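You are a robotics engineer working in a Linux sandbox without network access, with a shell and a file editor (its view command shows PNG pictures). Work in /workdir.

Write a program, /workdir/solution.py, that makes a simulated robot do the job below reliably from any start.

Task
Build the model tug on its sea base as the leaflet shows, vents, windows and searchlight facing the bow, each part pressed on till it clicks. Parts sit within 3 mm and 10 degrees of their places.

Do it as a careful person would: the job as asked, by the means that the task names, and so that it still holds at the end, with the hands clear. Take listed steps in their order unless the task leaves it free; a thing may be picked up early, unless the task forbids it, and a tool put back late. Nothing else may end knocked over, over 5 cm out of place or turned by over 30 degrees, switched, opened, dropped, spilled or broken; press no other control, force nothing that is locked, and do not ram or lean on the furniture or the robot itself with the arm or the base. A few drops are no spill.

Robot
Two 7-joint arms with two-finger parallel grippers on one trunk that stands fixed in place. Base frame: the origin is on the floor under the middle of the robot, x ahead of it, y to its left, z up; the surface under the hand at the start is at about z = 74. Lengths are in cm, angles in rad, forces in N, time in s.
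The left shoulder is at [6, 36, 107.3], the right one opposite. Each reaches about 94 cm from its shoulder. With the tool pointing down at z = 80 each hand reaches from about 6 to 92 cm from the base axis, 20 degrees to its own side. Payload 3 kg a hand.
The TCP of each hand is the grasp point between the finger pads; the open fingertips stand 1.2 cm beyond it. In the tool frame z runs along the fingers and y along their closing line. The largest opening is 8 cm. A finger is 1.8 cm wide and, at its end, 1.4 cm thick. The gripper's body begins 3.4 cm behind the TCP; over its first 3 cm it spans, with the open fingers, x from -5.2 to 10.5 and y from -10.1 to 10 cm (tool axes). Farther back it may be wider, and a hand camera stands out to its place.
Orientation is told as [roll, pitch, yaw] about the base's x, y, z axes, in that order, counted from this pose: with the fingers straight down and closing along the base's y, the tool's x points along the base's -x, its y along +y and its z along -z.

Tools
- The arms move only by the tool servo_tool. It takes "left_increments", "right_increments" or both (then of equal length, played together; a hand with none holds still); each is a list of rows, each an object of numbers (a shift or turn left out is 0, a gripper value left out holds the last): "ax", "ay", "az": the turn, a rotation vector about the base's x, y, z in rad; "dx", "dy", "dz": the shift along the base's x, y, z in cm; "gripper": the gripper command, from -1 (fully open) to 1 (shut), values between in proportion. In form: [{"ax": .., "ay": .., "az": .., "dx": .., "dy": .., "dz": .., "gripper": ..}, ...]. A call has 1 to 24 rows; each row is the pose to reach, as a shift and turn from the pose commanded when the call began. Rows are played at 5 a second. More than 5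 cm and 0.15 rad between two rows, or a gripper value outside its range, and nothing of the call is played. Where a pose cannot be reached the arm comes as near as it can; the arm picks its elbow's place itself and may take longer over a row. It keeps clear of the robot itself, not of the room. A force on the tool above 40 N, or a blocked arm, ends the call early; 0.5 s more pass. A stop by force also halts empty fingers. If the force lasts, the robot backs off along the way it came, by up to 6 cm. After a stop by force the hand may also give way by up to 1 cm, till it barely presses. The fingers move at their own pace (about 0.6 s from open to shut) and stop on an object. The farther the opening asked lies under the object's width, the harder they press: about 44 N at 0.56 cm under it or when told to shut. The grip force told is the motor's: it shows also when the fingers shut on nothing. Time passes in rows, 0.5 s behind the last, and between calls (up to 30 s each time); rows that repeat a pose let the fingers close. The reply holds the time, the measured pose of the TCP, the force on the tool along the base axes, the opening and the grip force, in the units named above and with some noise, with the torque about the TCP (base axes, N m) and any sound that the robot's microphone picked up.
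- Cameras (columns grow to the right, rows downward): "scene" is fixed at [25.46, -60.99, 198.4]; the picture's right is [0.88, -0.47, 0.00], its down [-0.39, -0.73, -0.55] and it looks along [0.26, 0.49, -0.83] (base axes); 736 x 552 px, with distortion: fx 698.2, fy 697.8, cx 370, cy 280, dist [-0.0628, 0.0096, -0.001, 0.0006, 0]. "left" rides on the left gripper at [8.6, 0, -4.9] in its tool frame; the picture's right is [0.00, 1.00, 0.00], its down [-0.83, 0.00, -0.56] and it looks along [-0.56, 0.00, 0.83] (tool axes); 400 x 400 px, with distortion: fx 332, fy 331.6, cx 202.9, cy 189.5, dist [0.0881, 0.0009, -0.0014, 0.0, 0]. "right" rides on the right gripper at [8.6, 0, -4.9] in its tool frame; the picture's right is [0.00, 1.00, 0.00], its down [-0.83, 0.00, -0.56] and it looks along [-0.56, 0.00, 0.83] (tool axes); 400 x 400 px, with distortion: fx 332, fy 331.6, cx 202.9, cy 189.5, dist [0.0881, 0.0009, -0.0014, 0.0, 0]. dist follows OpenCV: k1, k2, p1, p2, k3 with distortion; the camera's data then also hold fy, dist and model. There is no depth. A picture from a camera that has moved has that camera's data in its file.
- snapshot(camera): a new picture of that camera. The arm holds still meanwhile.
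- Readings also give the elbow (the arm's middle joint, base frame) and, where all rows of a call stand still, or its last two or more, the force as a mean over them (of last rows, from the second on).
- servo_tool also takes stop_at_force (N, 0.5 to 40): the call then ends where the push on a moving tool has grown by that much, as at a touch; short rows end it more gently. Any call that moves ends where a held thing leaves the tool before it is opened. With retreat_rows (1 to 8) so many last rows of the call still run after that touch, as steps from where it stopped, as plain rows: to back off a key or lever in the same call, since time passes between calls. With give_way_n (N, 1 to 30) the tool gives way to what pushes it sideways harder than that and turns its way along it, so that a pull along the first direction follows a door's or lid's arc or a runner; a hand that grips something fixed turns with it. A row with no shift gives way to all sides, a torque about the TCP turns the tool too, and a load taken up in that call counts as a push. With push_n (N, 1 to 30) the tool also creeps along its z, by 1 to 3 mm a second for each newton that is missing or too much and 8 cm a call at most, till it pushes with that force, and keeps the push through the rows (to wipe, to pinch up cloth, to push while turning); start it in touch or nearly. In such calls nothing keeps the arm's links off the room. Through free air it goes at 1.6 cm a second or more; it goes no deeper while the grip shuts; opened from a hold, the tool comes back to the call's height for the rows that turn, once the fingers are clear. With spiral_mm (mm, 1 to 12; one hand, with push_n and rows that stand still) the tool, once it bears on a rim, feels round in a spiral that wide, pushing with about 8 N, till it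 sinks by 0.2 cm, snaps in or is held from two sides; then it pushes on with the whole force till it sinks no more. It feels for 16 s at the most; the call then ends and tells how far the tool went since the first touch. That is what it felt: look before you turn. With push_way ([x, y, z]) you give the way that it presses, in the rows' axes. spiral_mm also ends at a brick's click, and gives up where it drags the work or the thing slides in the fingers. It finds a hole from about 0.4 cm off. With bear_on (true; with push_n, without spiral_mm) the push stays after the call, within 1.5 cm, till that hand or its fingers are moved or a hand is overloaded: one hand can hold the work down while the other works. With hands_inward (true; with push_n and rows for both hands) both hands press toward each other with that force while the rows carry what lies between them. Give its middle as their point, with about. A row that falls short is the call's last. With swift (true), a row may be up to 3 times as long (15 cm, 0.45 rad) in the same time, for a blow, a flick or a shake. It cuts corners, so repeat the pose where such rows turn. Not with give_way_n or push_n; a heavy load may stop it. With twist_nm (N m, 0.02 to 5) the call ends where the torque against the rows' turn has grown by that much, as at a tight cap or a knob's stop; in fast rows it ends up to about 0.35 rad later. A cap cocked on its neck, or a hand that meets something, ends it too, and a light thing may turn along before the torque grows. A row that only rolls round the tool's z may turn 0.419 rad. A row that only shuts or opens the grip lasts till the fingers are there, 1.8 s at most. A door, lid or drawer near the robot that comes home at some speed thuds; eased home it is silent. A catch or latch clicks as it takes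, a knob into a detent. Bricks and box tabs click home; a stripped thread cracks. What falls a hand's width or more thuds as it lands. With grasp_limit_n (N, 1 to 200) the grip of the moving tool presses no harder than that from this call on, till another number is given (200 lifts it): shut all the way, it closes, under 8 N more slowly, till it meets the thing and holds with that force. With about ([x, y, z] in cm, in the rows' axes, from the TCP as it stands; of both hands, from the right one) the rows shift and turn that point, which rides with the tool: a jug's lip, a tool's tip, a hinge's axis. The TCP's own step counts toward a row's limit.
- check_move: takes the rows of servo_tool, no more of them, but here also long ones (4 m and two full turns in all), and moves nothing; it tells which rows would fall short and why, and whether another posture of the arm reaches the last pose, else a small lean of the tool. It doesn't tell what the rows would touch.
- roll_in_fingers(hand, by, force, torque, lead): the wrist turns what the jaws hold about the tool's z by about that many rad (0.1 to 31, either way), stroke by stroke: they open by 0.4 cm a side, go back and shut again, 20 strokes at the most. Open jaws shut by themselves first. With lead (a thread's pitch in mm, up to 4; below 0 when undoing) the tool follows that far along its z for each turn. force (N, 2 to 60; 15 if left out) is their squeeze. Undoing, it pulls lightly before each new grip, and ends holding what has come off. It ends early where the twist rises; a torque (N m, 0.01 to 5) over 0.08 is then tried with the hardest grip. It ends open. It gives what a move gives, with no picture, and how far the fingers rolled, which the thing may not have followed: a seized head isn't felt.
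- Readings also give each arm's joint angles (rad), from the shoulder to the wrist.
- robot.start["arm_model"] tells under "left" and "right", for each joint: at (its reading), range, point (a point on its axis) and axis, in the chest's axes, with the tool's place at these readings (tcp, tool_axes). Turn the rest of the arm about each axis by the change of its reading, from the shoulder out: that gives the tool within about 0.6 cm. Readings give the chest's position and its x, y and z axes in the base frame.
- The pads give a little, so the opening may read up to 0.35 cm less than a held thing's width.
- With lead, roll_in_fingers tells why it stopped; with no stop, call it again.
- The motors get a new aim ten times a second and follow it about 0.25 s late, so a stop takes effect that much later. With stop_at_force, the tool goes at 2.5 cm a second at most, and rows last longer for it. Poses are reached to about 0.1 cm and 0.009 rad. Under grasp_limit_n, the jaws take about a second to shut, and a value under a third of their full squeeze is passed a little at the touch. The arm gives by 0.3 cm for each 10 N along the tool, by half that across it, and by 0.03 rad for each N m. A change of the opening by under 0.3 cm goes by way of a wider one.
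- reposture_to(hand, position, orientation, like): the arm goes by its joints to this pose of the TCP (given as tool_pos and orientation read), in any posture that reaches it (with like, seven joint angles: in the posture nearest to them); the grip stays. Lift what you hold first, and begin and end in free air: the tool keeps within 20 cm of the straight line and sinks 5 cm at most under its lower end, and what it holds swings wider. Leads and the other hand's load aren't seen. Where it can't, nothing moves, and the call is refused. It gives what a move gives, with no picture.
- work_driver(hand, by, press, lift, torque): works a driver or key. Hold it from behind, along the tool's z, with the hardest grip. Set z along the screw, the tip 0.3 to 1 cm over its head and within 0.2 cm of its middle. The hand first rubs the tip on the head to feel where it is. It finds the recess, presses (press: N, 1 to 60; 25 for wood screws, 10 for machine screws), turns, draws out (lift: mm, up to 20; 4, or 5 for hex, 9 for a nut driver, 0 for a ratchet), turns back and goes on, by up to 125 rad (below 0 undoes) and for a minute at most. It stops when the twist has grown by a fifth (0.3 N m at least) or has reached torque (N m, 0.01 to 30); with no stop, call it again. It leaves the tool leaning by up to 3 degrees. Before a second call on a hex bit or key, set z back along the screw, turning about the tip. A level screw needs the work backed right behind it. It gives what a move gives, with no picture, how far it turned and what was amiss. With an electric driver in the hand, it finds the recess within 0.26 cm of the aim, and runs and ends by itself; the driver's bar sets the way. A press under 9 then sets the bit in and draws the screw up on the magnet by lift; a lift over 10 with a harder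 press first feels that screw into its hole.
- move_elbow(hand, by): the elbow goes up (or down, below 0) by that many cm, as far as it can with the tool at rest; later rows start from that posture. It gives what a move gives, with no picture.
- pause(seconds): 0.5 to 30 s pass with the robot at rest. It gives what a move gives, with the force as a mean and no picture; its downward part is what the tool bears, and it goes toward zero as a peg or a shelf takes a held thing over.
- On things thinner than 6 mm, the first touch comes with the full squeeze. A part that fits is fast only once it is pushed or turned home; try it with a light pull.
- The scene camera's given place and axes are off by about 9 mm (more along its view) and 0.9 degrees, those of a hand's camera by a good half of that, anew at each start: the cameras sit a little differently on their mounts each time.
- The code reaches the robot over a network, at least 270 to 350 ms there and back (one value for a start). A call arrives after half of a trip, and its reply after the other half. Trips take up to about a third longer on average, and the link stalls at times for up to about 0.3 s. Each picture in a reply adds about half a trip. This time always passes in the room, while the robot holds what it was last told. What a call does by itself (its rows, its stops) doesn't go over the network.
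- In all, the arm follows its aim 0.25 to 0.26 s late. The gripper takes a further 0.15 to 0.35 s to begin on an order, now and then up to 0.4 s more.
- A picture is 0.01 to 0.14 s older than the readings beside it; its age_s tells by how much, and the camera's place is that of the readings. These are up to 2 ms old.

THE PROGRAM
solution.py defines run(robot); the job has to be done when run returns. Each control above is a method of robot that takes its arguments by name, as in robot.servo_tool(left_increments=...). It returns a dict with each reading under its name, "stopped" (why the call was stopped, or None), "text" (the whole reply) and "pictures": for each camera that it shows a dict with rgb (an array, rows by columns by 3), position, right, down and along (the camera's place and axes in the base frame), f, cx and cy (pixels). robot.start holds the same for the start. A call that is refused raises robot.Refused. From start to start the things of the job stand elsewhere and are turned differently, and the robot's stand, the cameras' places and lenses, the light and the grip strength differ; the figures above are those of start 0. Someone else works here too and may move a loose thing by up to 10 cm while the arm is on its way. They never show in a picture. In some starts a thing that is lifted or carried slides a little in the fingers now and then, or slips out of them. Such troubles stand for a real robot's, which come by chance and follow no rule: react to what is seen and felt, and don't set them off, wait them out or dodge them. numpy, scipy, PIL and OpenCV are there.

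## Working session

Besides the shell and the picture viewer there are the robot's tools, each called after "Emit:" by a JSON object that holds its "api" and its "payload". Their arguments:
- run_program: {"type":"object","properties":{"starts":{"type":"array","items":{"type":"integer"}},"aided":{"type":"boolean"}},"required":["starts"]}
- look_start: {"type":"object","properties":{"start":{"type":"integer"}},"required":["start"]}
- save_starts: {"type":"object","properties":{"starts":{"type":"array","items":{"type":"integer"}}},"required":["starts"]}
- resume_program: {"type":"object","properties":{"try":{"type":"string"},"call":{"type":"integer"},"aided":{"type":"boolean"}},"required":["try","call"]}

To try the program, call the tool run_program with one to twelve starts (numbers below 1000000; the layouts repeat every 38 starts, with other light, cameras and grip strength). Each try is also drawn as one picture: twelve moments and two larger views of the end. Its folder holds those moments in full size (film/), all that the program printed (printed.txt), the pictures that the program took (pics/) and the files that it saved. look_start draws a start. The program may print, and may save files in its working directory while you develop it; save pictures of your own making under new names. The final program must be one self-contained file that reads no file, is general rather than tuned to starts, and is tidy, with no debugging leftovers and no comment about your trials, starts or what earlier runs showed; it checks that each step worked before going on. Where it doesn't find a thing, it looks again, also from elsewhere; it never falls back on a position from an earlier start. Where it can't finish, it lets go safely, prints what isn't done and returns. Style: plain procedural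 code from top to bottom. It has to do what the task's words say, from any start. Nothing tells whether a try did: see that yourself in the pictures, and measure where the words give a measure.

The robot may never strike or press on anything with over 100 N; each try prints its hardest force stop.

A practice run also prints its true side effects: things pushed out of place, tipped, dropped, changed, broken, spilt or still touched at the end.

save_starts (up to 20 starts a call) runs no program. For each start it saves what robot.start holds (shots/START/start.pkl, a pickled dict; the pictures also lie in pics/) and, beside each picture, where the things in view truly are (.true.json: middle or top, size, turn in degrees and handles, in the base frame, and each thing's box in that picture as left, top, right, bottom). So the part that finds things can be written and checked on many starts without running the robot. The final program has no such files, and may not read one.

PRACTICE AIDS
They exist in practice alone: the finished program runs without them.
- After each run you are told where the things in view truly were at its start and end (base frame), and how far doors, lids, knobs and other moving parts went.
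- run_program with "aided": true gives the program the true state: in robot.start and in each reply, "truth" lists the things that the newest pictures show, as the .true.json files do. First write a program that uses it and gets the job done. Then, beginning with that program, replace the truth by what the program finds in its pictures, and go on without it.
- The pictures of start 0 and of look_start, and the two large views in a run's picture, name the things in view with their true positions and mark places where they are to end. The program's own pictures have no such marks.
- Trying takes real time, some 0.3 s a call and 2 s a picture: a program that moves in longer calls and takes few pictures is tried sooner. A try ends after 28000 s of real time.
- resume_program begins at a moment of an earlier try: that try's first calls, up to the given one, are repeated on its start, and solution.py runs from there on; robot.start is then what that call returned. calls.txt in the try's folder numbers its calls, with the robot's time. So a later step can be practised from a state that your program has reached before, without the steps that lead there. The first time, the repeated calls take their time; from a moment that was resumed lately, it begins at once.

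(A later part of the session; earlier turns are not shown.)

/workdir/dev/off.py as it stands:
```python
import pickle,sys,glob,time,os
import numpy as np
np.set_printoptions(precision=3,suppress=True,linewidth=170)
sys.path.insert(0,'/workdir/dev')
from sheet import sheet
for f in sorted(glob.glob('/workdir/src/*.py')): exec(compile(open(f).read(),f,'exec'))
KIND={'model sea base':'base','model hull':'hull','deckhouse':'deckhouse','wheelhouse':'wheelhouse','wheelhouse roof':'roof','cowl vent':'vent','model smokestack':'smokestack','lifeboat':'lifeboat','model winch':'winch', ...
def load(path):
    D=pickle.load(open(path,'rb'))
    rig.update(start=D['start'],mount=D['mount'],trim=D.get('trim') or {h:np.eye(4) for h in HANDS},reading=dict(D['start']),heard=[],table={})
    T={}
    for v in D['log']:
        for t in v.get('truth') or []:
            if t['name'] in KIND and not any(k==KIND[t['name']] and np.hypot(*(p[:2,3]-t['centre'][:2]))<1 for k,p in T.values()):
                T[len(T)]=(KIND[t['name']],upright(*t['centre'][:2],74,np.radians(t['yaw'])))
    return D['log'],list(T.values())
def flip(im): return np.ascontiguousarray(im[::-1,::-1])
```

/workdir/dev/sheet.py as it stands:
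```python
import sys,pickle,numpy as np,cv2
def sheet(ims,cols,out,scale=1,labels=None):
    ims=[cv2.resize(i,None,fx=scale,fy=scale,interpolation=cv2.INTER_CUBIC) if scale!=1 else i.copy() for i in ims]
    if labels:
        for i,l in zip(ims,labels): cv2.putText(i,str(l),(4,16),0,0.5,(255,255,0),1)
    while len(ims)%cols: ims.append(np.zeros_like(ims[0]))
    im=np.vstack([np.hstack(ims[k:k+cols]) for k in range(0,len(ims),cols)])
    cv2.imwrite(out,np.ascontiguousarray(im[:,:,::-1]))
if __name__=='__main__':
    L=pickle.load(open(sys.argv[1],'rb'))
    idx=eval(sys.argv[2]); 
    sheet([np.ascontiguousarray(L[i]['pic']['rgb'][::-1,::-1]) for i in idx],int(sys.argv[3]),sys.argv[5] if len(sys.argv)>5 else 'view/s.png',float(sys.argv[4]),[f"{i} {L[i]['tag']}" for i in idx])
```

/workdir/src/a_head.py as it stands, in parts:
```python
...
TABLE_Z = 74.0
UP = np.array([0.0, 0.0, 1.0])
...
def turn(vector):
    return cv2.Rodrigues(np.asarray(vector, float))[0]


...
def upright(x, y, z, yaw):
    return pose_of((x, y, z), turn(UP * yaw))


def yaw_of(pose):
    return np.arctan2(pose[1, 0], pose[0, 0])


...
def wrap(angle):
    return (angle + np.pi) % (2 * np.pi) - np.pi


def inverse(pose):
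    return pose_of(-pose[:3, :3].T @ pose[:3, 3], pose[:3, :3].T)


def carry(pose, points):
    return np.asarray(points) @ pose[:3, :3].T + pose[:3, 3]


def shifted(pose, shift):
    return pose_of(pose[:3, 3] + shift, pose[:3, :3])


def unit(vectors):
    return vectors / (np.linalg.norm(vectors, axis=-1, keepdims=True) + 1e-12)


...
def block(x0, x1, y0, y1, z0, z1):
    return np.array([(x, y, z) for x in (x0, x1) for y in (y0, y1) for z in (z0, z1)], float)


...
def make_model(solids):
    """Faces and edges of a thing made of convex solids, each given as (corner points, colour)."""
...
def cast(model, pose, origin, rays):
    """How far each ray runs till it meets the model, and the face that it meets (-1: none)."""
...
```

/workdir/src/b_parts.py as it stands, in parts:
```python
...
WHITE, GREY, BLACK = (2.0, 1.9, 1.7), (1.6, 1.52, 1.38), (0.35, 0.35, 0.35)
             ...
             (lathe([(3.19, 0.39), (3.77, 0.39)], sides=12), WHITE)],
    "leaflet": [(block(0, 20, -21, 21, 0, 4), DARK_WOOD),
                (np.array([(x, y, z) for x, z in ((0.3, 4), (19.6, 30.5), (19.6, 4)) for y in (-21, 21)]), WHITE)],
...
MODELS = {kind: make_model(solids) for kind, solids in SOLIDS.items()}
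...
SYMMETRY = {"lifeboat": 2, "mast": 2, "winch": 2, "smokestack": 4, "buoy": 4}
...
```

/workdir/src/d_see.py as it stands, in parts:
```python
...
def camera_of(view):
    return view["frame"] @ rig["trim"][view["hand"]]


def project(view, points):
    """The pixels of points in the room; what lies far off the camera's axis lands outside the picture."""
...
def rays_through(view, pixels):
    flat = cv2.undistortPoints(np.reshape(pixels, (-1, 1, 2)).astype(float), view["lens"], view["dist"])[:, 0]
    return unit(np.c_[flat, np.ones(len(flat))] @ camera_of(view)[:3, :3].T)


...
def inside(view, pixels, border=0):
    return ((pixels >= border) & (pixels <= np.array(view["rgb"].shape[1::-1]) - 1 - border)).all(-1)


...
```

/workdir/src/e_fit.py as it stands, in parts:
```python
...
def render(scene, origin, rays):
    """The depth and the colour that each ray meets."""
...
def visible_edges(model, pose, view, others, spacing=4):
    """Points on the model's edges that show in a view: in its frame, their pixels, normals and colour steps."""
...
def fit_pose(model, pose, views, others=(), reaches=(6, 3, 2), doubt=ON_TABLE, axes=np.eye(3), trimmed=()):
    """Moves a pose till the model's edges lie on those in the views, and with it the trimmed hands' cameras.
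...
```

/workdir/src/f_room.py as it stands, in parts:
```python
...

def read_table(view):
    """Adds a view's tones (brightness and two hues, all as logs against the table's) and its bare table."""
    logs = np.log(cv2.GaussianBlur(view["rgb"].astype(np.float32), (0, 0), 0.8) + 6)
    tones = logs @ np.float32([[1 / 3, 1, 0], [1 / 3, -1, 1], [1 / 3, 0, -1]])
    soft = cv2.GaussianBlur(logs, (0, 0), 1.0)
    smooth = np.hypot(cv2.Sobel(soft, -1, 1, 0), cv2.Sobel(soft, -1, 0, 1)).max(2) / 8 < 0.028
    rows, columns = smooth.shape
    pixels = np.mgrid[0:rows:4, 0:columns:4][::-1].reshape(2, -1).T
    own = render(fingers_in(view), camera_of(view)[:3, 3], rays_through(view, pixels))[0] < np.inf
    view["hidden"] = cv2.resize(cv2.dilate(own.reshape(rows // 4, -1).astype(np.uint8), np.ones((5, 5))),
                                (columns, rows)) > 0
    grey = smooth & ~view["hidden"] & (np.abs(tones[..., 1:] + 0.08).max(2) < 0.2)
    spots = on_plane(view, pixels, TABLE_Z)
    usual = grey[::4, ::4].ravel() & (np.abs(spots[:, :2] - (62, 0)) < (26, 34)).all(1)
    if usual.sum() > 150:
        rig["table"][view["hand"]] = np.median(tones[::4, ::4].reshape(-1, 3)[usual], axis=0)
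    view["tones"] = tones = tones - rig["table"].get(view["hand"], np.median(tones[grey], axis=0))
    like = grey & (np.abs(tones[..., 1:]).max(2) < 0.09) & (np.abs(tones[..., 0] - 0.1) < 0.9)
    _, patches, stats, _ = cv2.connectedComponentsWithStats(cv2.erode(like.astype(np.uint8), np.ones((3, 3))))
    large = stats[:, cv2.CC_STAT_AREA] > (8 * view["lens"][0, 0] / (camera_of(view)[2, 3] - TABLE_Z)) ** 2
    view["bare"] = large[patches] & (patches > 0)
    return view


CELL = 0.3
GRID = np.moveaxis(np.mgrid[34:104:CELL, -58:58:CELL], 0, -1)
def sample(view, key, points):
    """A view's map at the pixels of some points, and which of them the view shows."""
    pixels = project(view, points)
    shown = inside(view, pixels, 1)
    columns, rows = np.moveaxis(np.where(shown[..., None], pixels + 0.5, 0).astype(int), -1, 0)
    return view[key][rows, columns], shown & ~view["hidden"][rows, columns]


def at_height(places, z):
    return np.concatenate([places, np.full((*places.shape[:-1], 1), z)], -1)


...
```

View /workdir/view/s.png

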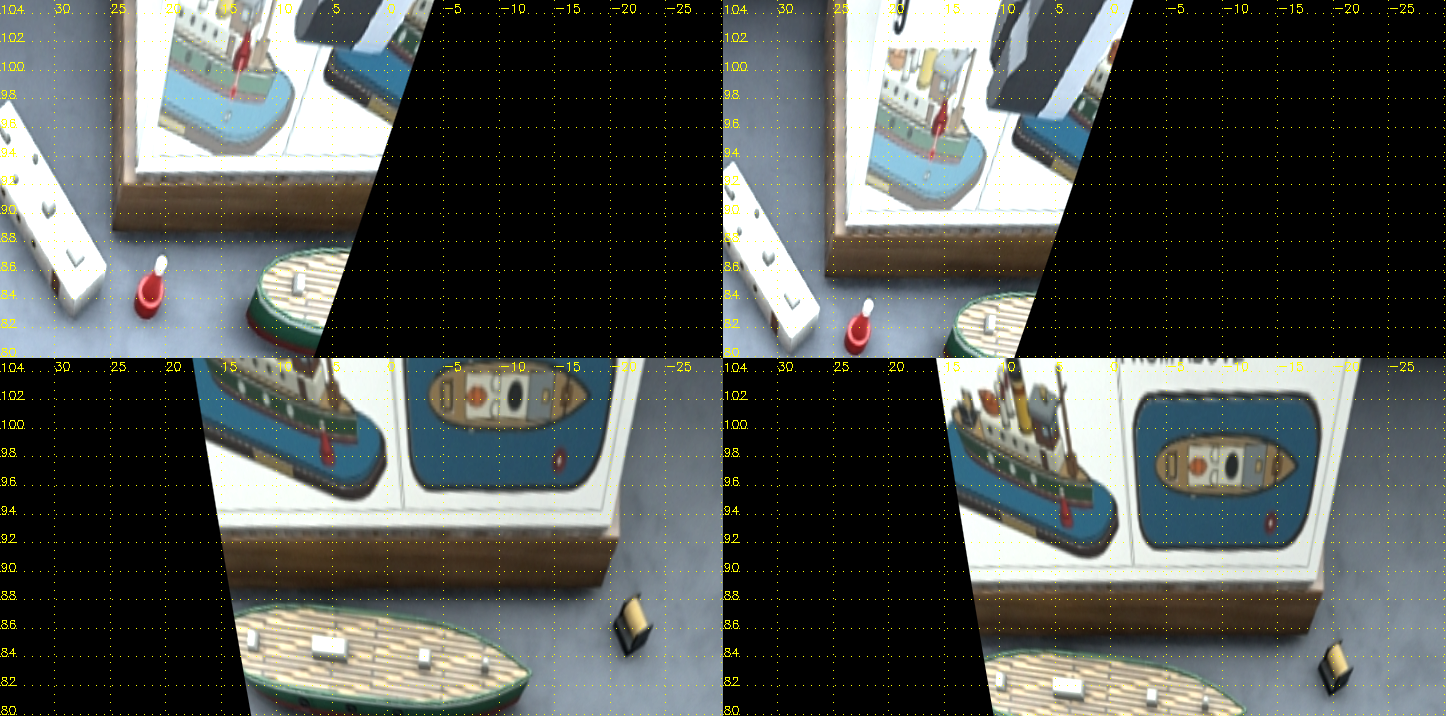

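```bash
cd /workdir && python3 - <<'E'
s=open('src/b_parts.py').read()
a=s.index('    "leaflet": ['); b=s.index('}\nMODELS')
s=s[:a]+'''    "leaflet": [(block(0, 21, -22, 22, 0, 4), (0.8, 0.58, 0.42)),
                (np.array([(x, y, z) for x, z in ((0.5, 4), (19.7, 30.6), (19.7, 4)) for y in (-21, 21)]), GREY)],
'''+s[b:]
open('src/b_parts.py','w').write(s)
s=open('src/f_room.py').read()
s=s.replace("tones = logs @ np.float32([[1 / 3, 1, 0], [1 / 3, -1, 1], [1 / 3, 0, -1]])","tones = logs @ TONES")
s=s.replace('''
def read_table(view):''','''
TONES = np.float32([[1 / 3, 1, 0], [1 / 3, -1, 1], [1 / 3, 0, -1]])


def read_table(view):''',1)
s+='''

def carve(views, points):
    """Which points no view looks through to the bare table, and how many views show each."""
    free, seen = False, 0
    for view in views:
        bare, shown = sample(view, "bare", points)
        free, seen = free | (bare & shown), seen + shown
    return ~free & (seen > 0), seen


def covered(scene, places, margin):
    """Which places on the table lie under the things of a scene."""
    under = np.zeros(places.shape[:-1], bool)
    for model, pose in scene:
        sides = ConvexHull(carry(pose, model["corners"])[:, :2]).equations
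        near = np.linalg.norm(places - carry(pose, model["middle"])[:2], axis=-1) < model["radius"] + margin
        under[near] |= (places[near] @ sides[:, :2].T + sides[:, 2]).max(1) < margin
    return under


def skin_of(model, count):
    """Points spread over a model's outside, and the faces that they lie on."""
    chance, points, faces = np.random.default_rng(0), [], []
    for way in unit(block(-1, 1, -1, 1, -0.8, 0.8)):
        origin = model["middle"] + 5 * model["radius"] * way
        rays = unit(chance.uniform(model["low"], model["high"], (count, 3)) - origin)
        depth, face = cast(model, np.eye(4), origin, rays)
        points.extend(origin + rays[face >= 0] * depth[face >= 0, None])
        faces.extend(face[face >= 0])
    chosen = chance.permutation(len(points))[:count]
    return np.array(points)[chosen], np.array(faces)[chosen]


def alike(tones, colours):
    """How well tones in a picture match expected colours, from 0 to 1."""
    return np.exp(-0.5 * (((tones - np.log(colours + 0.02) @ TONES) / (0.42, 0.17, 0.2)) ** 2).sum(-1))


def likeness(model, pose, views, others):
    """How well the views show a thing in its colours at a pose, with bare table round it; from 0 to 1."""
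    inner, outer = [0.0], [0.5]
    for view in views:
        outline = project(view, carry(pose, model["corners"]))
        low, high = outline.min(0) - 8, outline.max(0) + 8
        pixels = np.mgrid[low[0]:high[0]:44j, low[1]:high[1]:44j].reshape(2, -1).T.round().astype(int)
        pixels = pixels[inside(view, pixels)]
        pixels = pixels[~view["hidden"][pixels[:, 1], pixels[:, 0]]]
        if len(pixels):
            origin, rays = camera_of(view)[:3, 3], rays_through(view, pixels)
            (depth, colours), behind = render([(model, pose)], origin, rays), render(others, origin, rays)[0]
            tones = view["tones"][pixels[:, 1], pixels[:, 0]]
            match = alike(tones, colours)
            inner.extend(match[depth < behind])
            outer.extend(np.abs(tones[np.isinf(depth) & np.isinf(behind), 1:]).max(1) < 0.1)
    return np.mean(inner) * (0.5 + 0.5 * np.mean(outer))


def views_of(model, pose, views, most):
    """The views that show a thing from nearest."""
    middle = carry(pose, model["middle"] if model["radius"] < 20 else (0, 0, 2))
    showing = [view for view in views if sample(view, "bare", middle)[1]]
    return sorted(showing, key=lambda view: np.linalg.norm(camera_of(view)[:3, 3] - middle))[:most]


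def rough_poses(model, stance, yaws, places, views):
    """For each place, the yaw at which the model's colours show best in the views, and how well."""
    points, faces = skin_of(model, 110)
    normals = model["planes"][faces, :3] @ stance[:3, :3].T
    points, colours = carry(stance, points), lit(model["colours"][faces], normals[:, 2])
    scores, counts = np.zeros((2, len(yaws), len(places)))
    places = at_height(places, TABLE_Z)
    for view in views:
        shown = np.flatnonzero(sample(view, "bare", places)[1])
        eye = camera_of(view)[:3, 3] - places[shown]
        for i, yaw in enumerate(yaws if len(shown) else ()):
            facing = unit(eye) @ turn(UP * yaw) @ normals.T > 0.25
            kept = facing.any(0)
            tones, seen = sample(view, "tones", places[shown, None] + points[kept] @ turn(UP * yaw).T)
            seen &= facing[:, kept]
            scores[i, shown] += (alike(tones, colours[kept]) * seen).sum(1)
            counts[i, shown] += seen.sum(1)
    scores /= counts + 25
    return scores.max(0), yaws[scores.argmax(0)]


def search(kind, views, others, stances=(np.eye(4),)):
    """Where the views show a part on the table, clear of the other things: (certainty, pose), the best first."""
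    model = MODELS[kind]
    taken = carve(views, at_height(GRID, TABLE_Z + 0.6))[0] & ~covered(others, GRID, 0.5)
    depth = cv2.distanceTransform(taken.astype(np.uint8), cv2.DIST_L2, 3) * CELL
    half = min(model["high"][:2])
    stride = 1 if half < 1 else 2 if model["radius"] < 10 else 3
    likely = (depth > min(half, 0.5)) & (cv2.dilate(depth, np.ones((7, 7))) < half + 3)
    yaws = np.arange(0, 2 * np.pi, np.clip(1.2 / np.ptp(model["corners"][:, :2], axis=0).max(), 0.2, 0.8))
    if kind == "leaflet":
        likely, yaws = (depth > 0) & (depth < 2) & (np.abs(GRID[..., 1]) < 30), np.array([-0.1, 0, 0.1])
    places, found = GRID[::stride, ::stride][likely[::stride, ::stride]], []
    for stance in stances if len(places) else ():
        scores, best = rough_poses(model, stance, yaws, places, views)
        for _ in range(4):
            k = scores.argmax()
            if scores[k] > 0.15:
                found.append(settle(kind, upright(*places[k], TABLE_Z, best[k]) @ stance, views, others))
            scores[np.linalg.norm(places - places[k], axis=1) < 2] = 0
    return sorted(found, key=lambda entry: -entry[0])


def settle(kind, pose, views, others, reaches=(8, 4, 2)):
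    """Fits a part on the table to the views, trying it turned as well: (certainty, pose)."""
    model, fits = MODELS[kind], []
    views = views_of(model, pose, views, 5)
    foot = shifted(np.eye(4), carry(pose, model["middle"]))
    for quarter in LOOKALIKES.get(kind, (0,)):
        turned = foot @ upright(0, 0, 0, quarter * np.pi / 2) @ inverse(foot) @ pose
        fitted, share = fit_pose(model, turned, views, others, reaches)
        fits.append((share * likeness(model, fitted, views, others), fitted))
    return max(fits, key=lambda entry: entry[0])
'''
open('src/f_room.py','w').write(s)
open('src/b_parts.py','a').write('''# The quarter turns after which a part looks nearly the same.
LOOKALIKES = {"hull": (0, 2), "deckhouse": (0, 2), "vent": (0, 1, 2, 3), "wheelhouse": (0, 1, 2, 3),
              "roof": (0, 1, 2, 3), "mast": (0, 1), "winch": (0, 1)}
''')
E
cat > dev/t3.py <<'E'
exec(open('dev/off.py').read())
for path in sys.argv[1:]:
    L,T=load(path)
    V=[read_table(v) for v in L if v['tag'] in('start','survey','base')]
    others=[(MODELS['base'],[p for k,p in T if k=='base'][0])]
    print(path)
    for kind in ('leaflet','hull','deckhouse','wheelhouse','smokestack','buoy','roof','lifeboat','mast','winch','vent','vent'):
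        t=time.time(); F=search(kind,V,others)
        if not F: print('  ',kind,'none'); continue
        p=F[0][1]; others.append((MODELS[kind],p))
        tp=min([q for k,q in T if k==kind] or [upright(0,0,0,0)],key=lambda q:np.linalg.norm((q-p)[:2,3]))
        sym={'smokestack':1e9,'buoy':1e9}.get(kind,SYMMETRY.get(kind,1))
        rival=[c for c,q in F if np.linalg.norm((q-p)[:2,3])>2 and not any(k==kind and np.linalg.norm((q-r)[:2,3])<2 for k,r in T)]
        print(f'   {kind:10s} {F[0][0]:.2f} rival {max(rival+[0]):.2f}',(p-tp)[:2,3].round(2),np.degrees(wrap(sym*(yaw_of(p)-yaw_of(tp)))/sym).round(1),f'{time.time()-t:.1f}s')
E
export OPENBLAS_NUM_THREADS=1; python3 dev/t3.py runs/009_start{0,3,5}/log.pkl > view/a.txt & python3 dev/t3.py runs/009_start{8,11,16}/log.pkl > view/b.txt; wait; paste view/a.txt view/b.txt | column -t -s$'\t'
```

```text
bash: column: command not found
```

```bash
cd /workdir && pr -m -t -w 130 view/a.txt view/b.txt | expand | sed 's/  */ /g'
```

```text
runs/009_start0/log.pkl runs/009_start8/log.pkl
 leaflet 0.16 rival 0.15 [88.37 26.13] -5.2 1.0s leaflet 0.27 rival 0.23 [87.91 21.65] 0.5 0.9s
 hull 0.51 rival 0.33 [-0.03 -0.04] -0.7 6.9s hull 0.50 rival 0.36 [0.19 0.03] -0.2 7.2s
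 deckhouse 0.84 rival 0.40 [-0.06 0.02] -0.3 8.1s deckhouse 0.23 rival 0.22 [ 1.64 18.49] -37.7 7.1s
 wheelhouse 0.60 rival 0.09 [0.02 0.02] -0.4 6.5s wheelhouse 0.56 rival 0.11 [0.09 0.01] 0.9 6.4s
 smokestack 0.40 rival 0.06 [-0.11 0.04] 0.0 2.4s smokestack 0.52 rival 0.00 [ 0.16 -0.1 ] 0.0 2.5s
 buoy none buoy 0.40 rival 0.00 [ 0.06 -0.02] -0.0 2.1s
 roof 0.71 rival 0.08 [ 0.02 -0. ] 0.1 6.4s roof 0.86 rival 0.13 [0.04 0. ] 0.5 6.8s
 lifeboat 0.38 rival 0.00 [-0.04 0. ] 0.1 12.4s lifeboat 0.50 rival 0.00 [ 0.06 -0.04] 0.4 14.0s
 mast 0.06 rival 0.00 [ 24.82 -40.48] -32.5 10.3s mast 0.59 rival 0.08 [ 0.09 -0.04] -0.4 12.7s
 winch 0.49 rival 0.13 [-0.01 0.03] -0.1 9.9s winch 0.53 rival 0.26 [ 0.17 -0.06] 0.3 9.3s
 vent 0.83 rival 0.52 [-0. -0.04] 4.1 5.5s vent 0.76 rival 0.28 [ 0.11 -0.15] -4.9 5.7s
 vent 0.52 rival 0.19 [ 4.54 75.47] -6.7 4.8s vent 0.30 rival 0.28 [20.62 70.4 ] -105.9 5.7s
runs/009_start3/log.pkl runs/009_start11/log.pkl
 leaflet 0.34 rival 0.29 [ 87.96 -13.74] 0.2 0.9s leaflet 0.23 rival 0.20 [83.16 6.54] -0.8 0.9s
 hull 0.34 rival 0.33 [ 0.17 -2.57] 4.6 8.3s hull 0.51 rival 0.39 [ 0.11 -0.01] -0.1 8.9s
 deckhouse 0.84 rival 0.37 [-0.04 0.04] 0.2 8.2s deckhouse 0.86 rival 0.38 [0.02 0.04] 0.3 7.4s
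 wheelhouse 0.57 rival 0.14 [ 0.03 -0.02] 0.6 4.3s wheelhouse 0.61 rival 0.13 [ 0.02 -0.03] 0.4 4.7s
 smokestack 0.48 rival 0.00 [-0.01 -0.07] 0.0 2.2s smokestack 0.44 rival 0.00 [0.11 0.03] 0.0 2.3s
 buoy 0.42 rival 0.08 [0.03 0.02] -0.0 3.0s buoy 0.39 rival 0.00 [-0.02 -0.02] 0.0 2.3s
 roof 0.75 rival 0.33 [ 0.01 -0.01] 0.7 7.7s roof 0.79 rival 0.13 [-0.04 -0.03] 0.6 5.7s
 lifeboat 0.32 rival 0.00 [0.06 0.01] -0.3 11.2s lifeboat 0.40 rival 0.00 [0.06 0.02] 0.6 9.1s
 mast 0.63 rival 0.16 [ 0.02 -0.04] -0.5 11.8s mast 0.58 rival 0.00 [0.13 0.01] -0.8 8.9s
 winch 0.59 rival 0.13 [-0.03 -0.08] -0.1 10.0s winch 0.55 rival 0.20 [0.07 0.04] 0.5 7.3s
 vent 0.71 rival 0.26 [ 0.03 -0.04] -0.4 7.1s vent 0.67 rival 0.27 [0.03 0.09] 23.3 7.9s
 vent 0.26 rival 0.25 [37.11 39.82] -161.3 7.4s vent 0.64 rival 0.27 [ 0.1 -0.02] 0.8 7.5s
runs/009_start5/log.pkl runs/009_start16/log.pkl
 leaflet 0.40 rival 0.30 [87.93 7.94] 0.2 1.4s leaflet 0.18 rival 0.17 [83.18 20.52] 3.0 1.1s
 hull 0.53 rival 0.30 [0.12 0.02] -0.4 8.7s hull 0.37 rival 0.34 [ 0.23 -0.08] 0.9 11.1s
 deckhouse 0.79 rival 0.36 [-0.06 0.01] 0.2 5.9s deckhouse 0.80 rival 0.41 [0.02 0.02] -0.3 7.4s
 wheelhouse 0.61 rival 0.13 [ 0.05 -0.03] -0.1 4.3s wheelhouse 0.69 rival 0.12 [ 0.07 -0.01] -0.2 5.2s
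 smokestack 0.50 rival 0.00 [-0.01 0.13] 0.0 1.7s smokestack 0.47 rival 0.00 [-0.05 -0.15] -0.0 2.1s
 buoy 0.41 rival 0.00 [0.07 0.03] -0.0 1.7s buoy 0.43 rival 0.00 [ 0.08 -0.03] 0.0 2.1s
 roof 0.76 rival 0.12 [-0.03 0.04] 0.2 4.1s roof 0.79 rival 0.11 [ 0.08 -0.03] 0.4 4.8s
 lifeboat 0.47 rival 0.00 [-0. -0.02] 0.7 6.1s lifeboat 0.54 rival 0.00 [ 0.02 -0.15] 0.4 8.2s
 mast 0.58 rival 0.07 [0.03 0.12] -0.1 5.8s mast 0.58 rival 0.10 [-0.01 -0.1 ] 0.2 8.3s
 winch 0.53 rival 0.21 [0.13 0.11] 0.8 4.6s winch 0.48 rival 0.17 [ 0. -0.04] 0.6 5.8s
 vent 0.86 rival 0.25 [0.13 0.06] -3.8 3.9s vent 0.78 rival 0.22 [ 0.01 -0.11] 2.4 4.4s
 vent 0.77 rival 0.25 [0.02 0.08] -2.6 4.1s vent 0.71 rival 0.22 [ 0.01 -0.05] 1.2 4.1s
```

```bash
cd /workdir && cat > dev/t0.py <<'E'
exec(open('dev/off.py').read())
ims=[]
for s in (0,3,8):
    L,T=load(f'runs/009_start{s}/log.pkl')
    V=[read_table(v) for v in L if v['tag'] in('start','survey','base')]
    t,seen=carve(V,at_height(GRID,74.6))
    im=np.dstack([t*255,np.minimum(seen*25,255),t*0]).astype(np.uint8)
    for k,p in T: c=((p[:2,3]-GRID[0,0])/CELL).round().astype(int); im[c[0]-1:c[0]+1,c[1]-1:c[1]+1]=(0,0,255)
    ims.append(flip(im))
sheet(ims,2,'view/s.png',1.9)
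E
OPENBLAS_NUM_THREADS=1 python3 dev/t0.py
```

```text
(no output)
```

View /workdir/view/s.png

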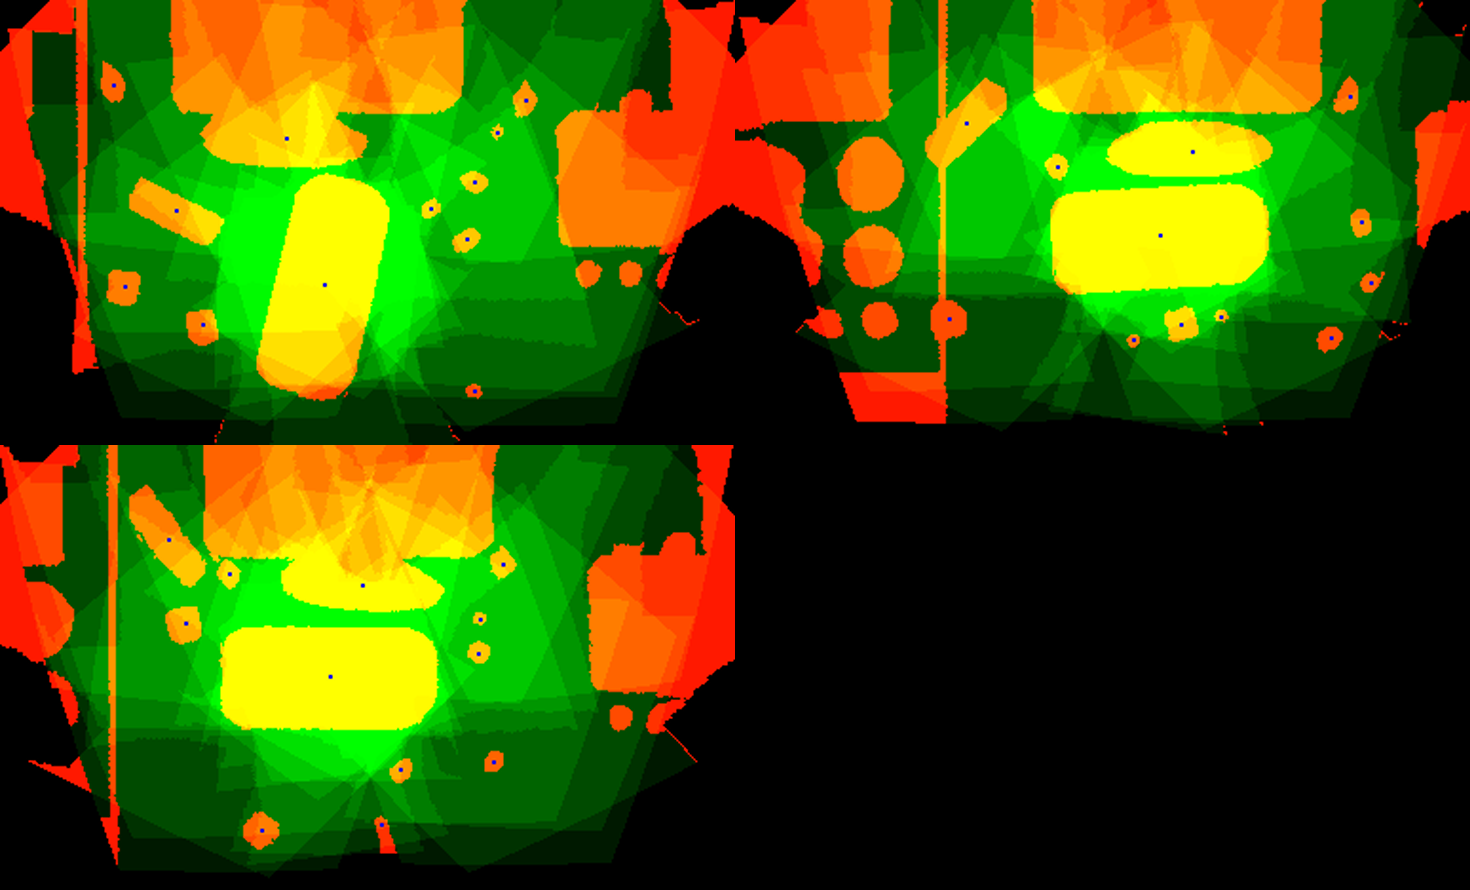

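```bash
cd /workdir && python3 - <<'E'
s=open('src/f_room.py').read()
a=s.index('def search(kind'); b=s.index('def settle(')
s=s[:a]+'''def search(kind, views, others, stances=(np.eye(4),)):
    """Where the views show a part on the table, clear of the other things: (certainty, pose), the best first."""
    model, found = MODELS[kind], []
    taken = (carve(views, at_height(GRID, TABLE_Z + 0.6))[0] & ~covered(others, GRID, 0.8)).astype(np.uint8)
    depth = cv2.distanceTransform(taken, cv2.DIST_L2, 3) * CELL
    for stance in stances:
        size = np.ptp(carry(stance, model["corners"][model["corners"][:, 2] < 4])[:, :2], axis=0)
        radius = int((np.hypot(*size) / 2 + 1.8) / CELL)
        ring = cv2.circle(np.zeros((2 * radius + 1, 2 * radius + 1)), (radius, radius), radius, 1)
        alone = 1 - cv2.filter2D(taken.astype(float), -1, ring / ring.sum())
        likely = (depth > 0.3 * size.min()) & (alone > 0.55)
        if size.min() > 3:
            likely[::2], likely[:, ::2] = False, False
        places, yaws = GRID[likely], np.arange(0, 2 * np.pi, min(1.6 / size.max(), 0.8))
        scores = rough_poses(model, stance, yaws[::4], places, views)[0] * alone[likely]
        kept = np.argsort(-scores)[:150]
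        scores, best = rough_poses(model, stance, yaws, places[kept], views)
        places, scores = places[kept], scores * alone[likely][kept]
        for _ in range(4):
            if scores.max(initial=0) > 0.1:
                k = scores.argmax()
                found.append(settle(kind, upright(*places[k], TABLE_Z, best[k]) @ stance, views, others))
                scores[np.linalg.norm(places - places[k], axis=1) < 2] = 0
    return sorted(found, key=lambda entry: -entry[0])


def find_leaflet(views, others):
    """The pose of the leaflet's stand: a wide block at the back, with bare table before and beside it."""
    taken, seen = carve(views, at_height(GRID, TABLE_Z + 0.6))
    ahead, aside = np.mgrid[-40:41, -84:85] * CELL
    block_part = (ahead > -0.8) & (np.abs(aside) < 22.8)
    border = (ahead > -3) & ~block_part
    evidence = np.where((seen > 0) & ~covered(others, GRID, 0.8), 2.0 * taken - 1, 0)
    scores = cv2.filter2D(evidence, -1, block_part / block_part.sum() - border / border.sum(),
                          borderType=cv2.BORDER_CONSTANT)
    pose = upright(*GRID.reshape(-1, 2)[scores.argmax()], TABLE_Z, 0)
    return fit_pose(MODELS["leaflet"], pose, views, others, (8, 4, 2))[0] if scores.max() > 1 else None


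'''+s[b:]
s=s.replace('''carry(pose, model["middle"] if model["radius"] < 20 else (0, 0, 2))''','''carry(pose, model["middle"])''')
open('src/f_room.py','w').write(s)
s=open('dev/t3.py').read()
s=s.replace("    print(path)\n","    lf=find_leaflet(V,others); print(path,lf[:2,3],np.degrees(yaw_of(lf)).round(1)); others.append((MODELS['leaflet'],lf))\n").replace("'leaflet','hull'","'hull'")
open('dev/t3.py','w').write(s)
E
export OPENBLAS_NUM_THREADS=1; python3 dev/t3.py runs/009_start{0,3,5}/log.pkl > view/a.txt & python3 dev/t3.py runs/009_start{8,11,16}/log.pkl > view/b.txt; wait; pr -m -t -w 130 view/a.txt view/b.txt | expand | sed 's/  */ /g'
```

```text
runs/009_start0/log.pkl [87.885 8.088] -0.0 runs/009_start8/log.pkl [88.009 2.979] 0.2
 hull 0.48 rival 0.40 [-0.06 -0.04] -0.4 7.9s hull 0.50 rival 0.34 [0.18 0.02] -0.0 8.5s
 deckhouse 0.84 rival 0.35 [-0.06 0.02] -0.3 2.8s deckhouse 0.42 rival 0.36 [-1.48 -1.22] -179.9 2.5s
 wheelhouse 0.60 rival 0.08 [0.02 0.02] -0.4 2.3s wheelhouse 0.56 rival 0.09 [0.09 0.01] 0.9 1.8s
 smokestack 0.40 rival 0.00 [-0.11 0.04] 0.0 0.7s smokestack 0.52 rival 0.00 [ 0.16 -0.09] -0.0 0.7s
 buoy 0.40 rival 0.00 [ 0. -0.04] 0.0 0.8s buoy 0.41 rival 0.06 [ 0.06 -0.02] 0.0 0.8s
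 roof 0.72 rival 0.25 [ 0.02 -0. ] 0.1 1.1s roof 0.85 rival 0.28 [0.04 0. ] 0.5 2.3s
 lifeboat 0.38 rival 0.00 [-0.04 0. ] 0.1 0.9s lifeboat 0.50 rival 0.04 [ 0.06 -0.04] 0.4 1.0s
 mast 0.56 rival 0.07 [-0.06 -0.07] -0.9 1.8s mast 0.59 rival 0.07 [ 0.09 -0.04] -0.5 1.4s
 winch 0.49 rival 0.13 [-0.01 0.03] -0.1 1.2s winch 0.54 rival 0.31 [ 0.17 -0.06] 0.2 1.0s
 vent 0.83 rival 0.11 [-0. -0.04] 4.1 2.3s vent 0.76 rival 0.26 [ 0.11 -0.15] -4.9 1.9s
 vent 0.70 rival 0.16 [0.01 0. ] -0.9 2.2s vent 0.50 rival 0.26 [-0.15 0.02] -179.4 1.8s
runs/009_start3/log.pkl [ 87.944 -12.001] 0.2 runs/009_start11/log.pkl [82.956 3.029] 0.2
 hull 0.54 rival 0.34 [0.08 0.04] 0.0 8.2s hull 0.49 rival 0.35 [ 0.13 -0.01] -0.1 9.0s
 deckhouse 0.84 rival 0.37 [-0.04 0.04] 0.2 3.4s deckhouse 0.89 rival 0.46 [0. 0.04] 0.2 3.3s
 wheelhouse 0.57 rival 0.07 [ 0.03 -0.02] 0.6 1.6s wheelhouse 0.59 rival 0.09 [ 0.02 -0.03] 0.2 2.2s
 smokestack 0.48 rival 0.00 [-0. -0.07] -0.0 0.6s smokestack 0.46 rival 0.00 [0.1 0.02] -0.0 0.7s
 buoy 0.42 rival 0.08 [0.03 0.02] 0.0 0.9s buoy 0.39 rival 0.00 [-0.02 -0.02] 0.0 0.7s
 roof 0.76 rival 0.22 [ 0. -0.01] 0.6 2.4s roof 0.79 rival 0.22 [-0.04 -0.03] 0.6 1.7s
 lifeboat 0.31 rival 0.04 [0.07 0.01] -0.2 0.8s lifeboat 0.40 rival 0.05 [0.06 0.02] 0.6 1.1s
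 mast 0.63 rival 0.06 [ 0.02 -0.04] -0.5 1.3s mast 0.58 rival 0.10 [0.12 0.01] -1.0 1.5s
 winch 0.59 rival 0.08 [-0.03 -0.08] -0.1 1.3s winch 0.55 rival 0.14 [0.07 0.04] 0.3 1.3s
 vent 0.71 rival 0.29 [ 0.03 -0.04] -0.4 3.2s vent 0.67 rival 0.16 [0.03 0.09] 23.3 2.7s
 vent 0.65 rival 0.29 [0.06 0.03] 1.1 3.5s vent 0.64 rival 0.16 [ 0.1 -0.02] 2.4 2.3s
runs/009_start5/log.pkl [87.92 8.005] 0.2 runs/009_start16/log.pkl [75.333 7.819] 0.3
 hull 0.56 rival 0.42 [0.15 0.04] -0.2 6.9s hull 0.00 rival 0.00 [25.4 12.6] 87.0 4.2s
 deckhouse 0.79 rival 0.36 [-0.06 0. ] 0.2 2.6s deckhouse 0.82 rival 0.35 [0.02 0.02] -0.3 2.8s
 wheelhouse 0.62 rival 0.09 [ 0.05 -0.03] -0.2 2.3s wheelhouse 0.12 rival 0.06 [-15.13 -56.99] 3.2 2.2s
 smokestack 0.49 rival 0.00 [-0.01 0.13] -0.0 0.6s smokestack 0.47 rival 0.00 [-0.05 -0.15] 0.0 0.5s
 buoy 0.41 rival 0.00 [0.07 0.03] 0.0 0.6s buoy 0.43 rival 0.00 [ 0.08 -0.03] 0.0 0.7s
 roof 0.76 rival 0.21 [-0.03 0.04] 0.2 1.4s roof 0.79 rival 0.23 [ 0.08 -0.03] 0.4 2.1s
 lifeboat 0.47 rival 0.00 [-0. -0.01] 0.7 0.9s lifeboat 0.54 rival 0.05 [ 0.02 -0.15] 0.4 0.9s
 mast 0.58 rival 0.06 [0.04 0.12] -0.3 1.5s mast 0.59 rival 0.06 [-0.01 -0.1 ] 0.3 1.2s
 winch 0.53 rival 0.14 [0.13 0.11] 0.8 0.8s winch 0.48 rival 0.12 [ 0. -0.04] 0.4 1.0s
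 vent 0.86 rival 0.12 [0.13 0.06] -3.8 2.6s vent 0.78 rival 0.16 [ 0.01 -0.11] 2.4 2.3s
 vent 0.77 rival 0.20 [0.02 0.08] -2.6 2.9s vent 0.66 rival 0.16 [ 0. -0.06] -1.8 2.5s
```

```bash
cd /workdir && cat >> dev/off.py <<'E'
def overlay(v,scene,w=None,at=None,sc=2,others=()):
    im=cv2.resize(np.clip(v['rgb']*1.2,0,255).astype(np.uint8),None,fx=sc,fy=sc,interpolation=cv2.INTER_CUBIC)
    for m,p in scene:
        px=visible_edges(m,p,v,others,2)[1]
        for u in ((px+0.5)*sc-0.5).round().astype(int): im[u[1],u[0]]=(0,255,0)
    if w:
        c=(project(v,at)*sc).clip(w*sc,(400-w)*sc).astype(int); im=im[c[1]-w*sc:c[1]+w*sc,c[0]-w*sc:c[0]+w*sc]
    return flip(im)
E
cat > dev/t0.py <<'E'
exec(open('dev/off.py').read())
L,T=load(f'runs/009_start8/log.pkl')
sc=[(MODELS['leaflet'],upright(88.0,2.98,74,0))]
sheet([overlay(L[i],sc,110,np.array(a),2) for i,a in ((5,(88,22,76)),(17,(88,-15,76)),(6,(88,22,76)))],3,'view/s.png',1)
E
OPENBLAS_NUM_THREADS=1 python3 dev/t0.py
```

```text
(no output)
```

View /workdir/view/s.png

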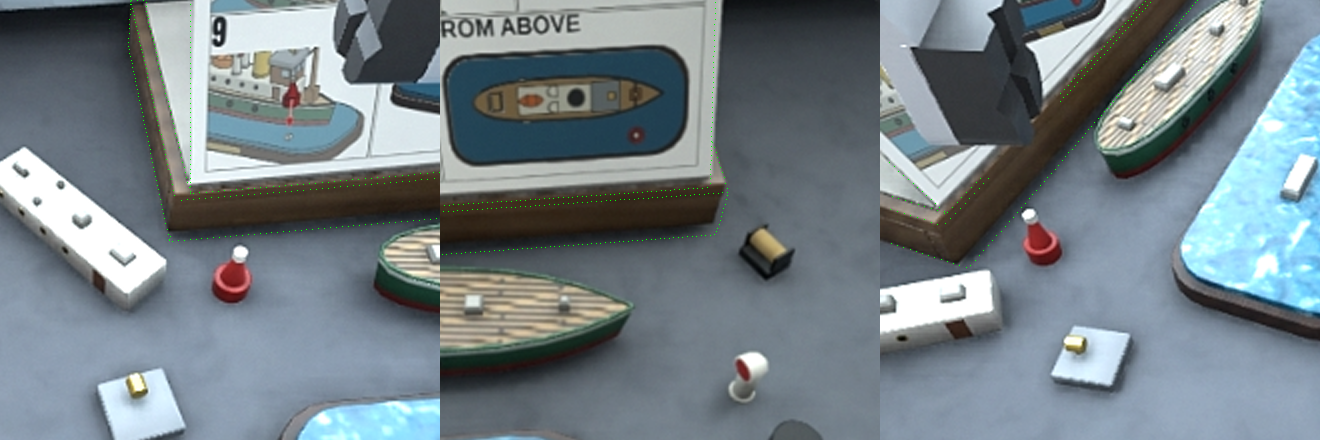

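```bash
cd /workdir && cat > dev/t0.py <<'E'
exec(open('dev/off.py').read())
for s,x0,y in ((8,88.8,2.9),(16,83.8,7.9)):
  L,T=load(f'runs/009_start{s}/log.pkl'); V=[read_table(v) for v in L if v['tag'] in('start','survey')]
  for cx,cz in ((0.5,4),(0.5,4.4)):
    m=make_model([(block(0, 21, -21.8, 21.8, 0, 4), (0.7, 0.5, 0.36)),(np.array([(x, y, z) for x, z in ((cx, cz), (19.7, 30.6), (19.7, 4),(cx+.1,4)) for y in (-21, 21)]), GREY)])
    out=[]
    for dx in (-4,-1.5,-1,-.5,0,.5,1):
        p,sh=fit_pose(m,upright(x0+dx,y,74,0),V,[],(6,3,2)); out.append((round(p[0,3],2),round(p[1,3],1),round(sh,2),round(likeness(m,p,V,[]),2)))
    print(s,*[np.array(o) for o in out])
E
OPENBLAS_NUM_THREADS=1 python3 dev/t0.py
```

```text
8 [84.84  3.    0.33  0.31] [88.    2.9   0.68  0.47] [88.06  2.8   0.67  0.47] [88.79  2.8   0.66  0.51] [88.85  2.8   0.66  0.51] [88.85  2.8   0.65  0.51] [89.38  2.9   0.49  0.48]
8 [84.46  3.    0.34  0.3 ] [87.76  3.    0.55  0.45] [88.49  2.9   0.68  0.5 ] [88.49  2.9   0.68  0.5 ] [88.51  2.8   0.68  0.5 ] [89.58  2.8   0.54  0.45] [89.6   2.9   0.52  0.45]
16 [79.57  8.1   0.34  0.34] [82.96  7.9   0.61  0.47] [83.02  7.9   0.6   0.47] [83.57  7.8   0.61  0.5 ] [83.72  7.8   0.53  0.5 ] [84.14  7.8   0.44  0.48] [84.21  7.8   0.43  0.47]
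16 [79.67  8.1   0.36  0.34] [82.7   7.9   0.47  0.45] [83.42  7.8   0.66  0.5 ] [83.42  7.8   0.66  0.5 ] [83.44  7.8   0.66  0.5 ] [84.37  7.8   0.47  0.45] [84.37  7.8   0.47  0.45]
```

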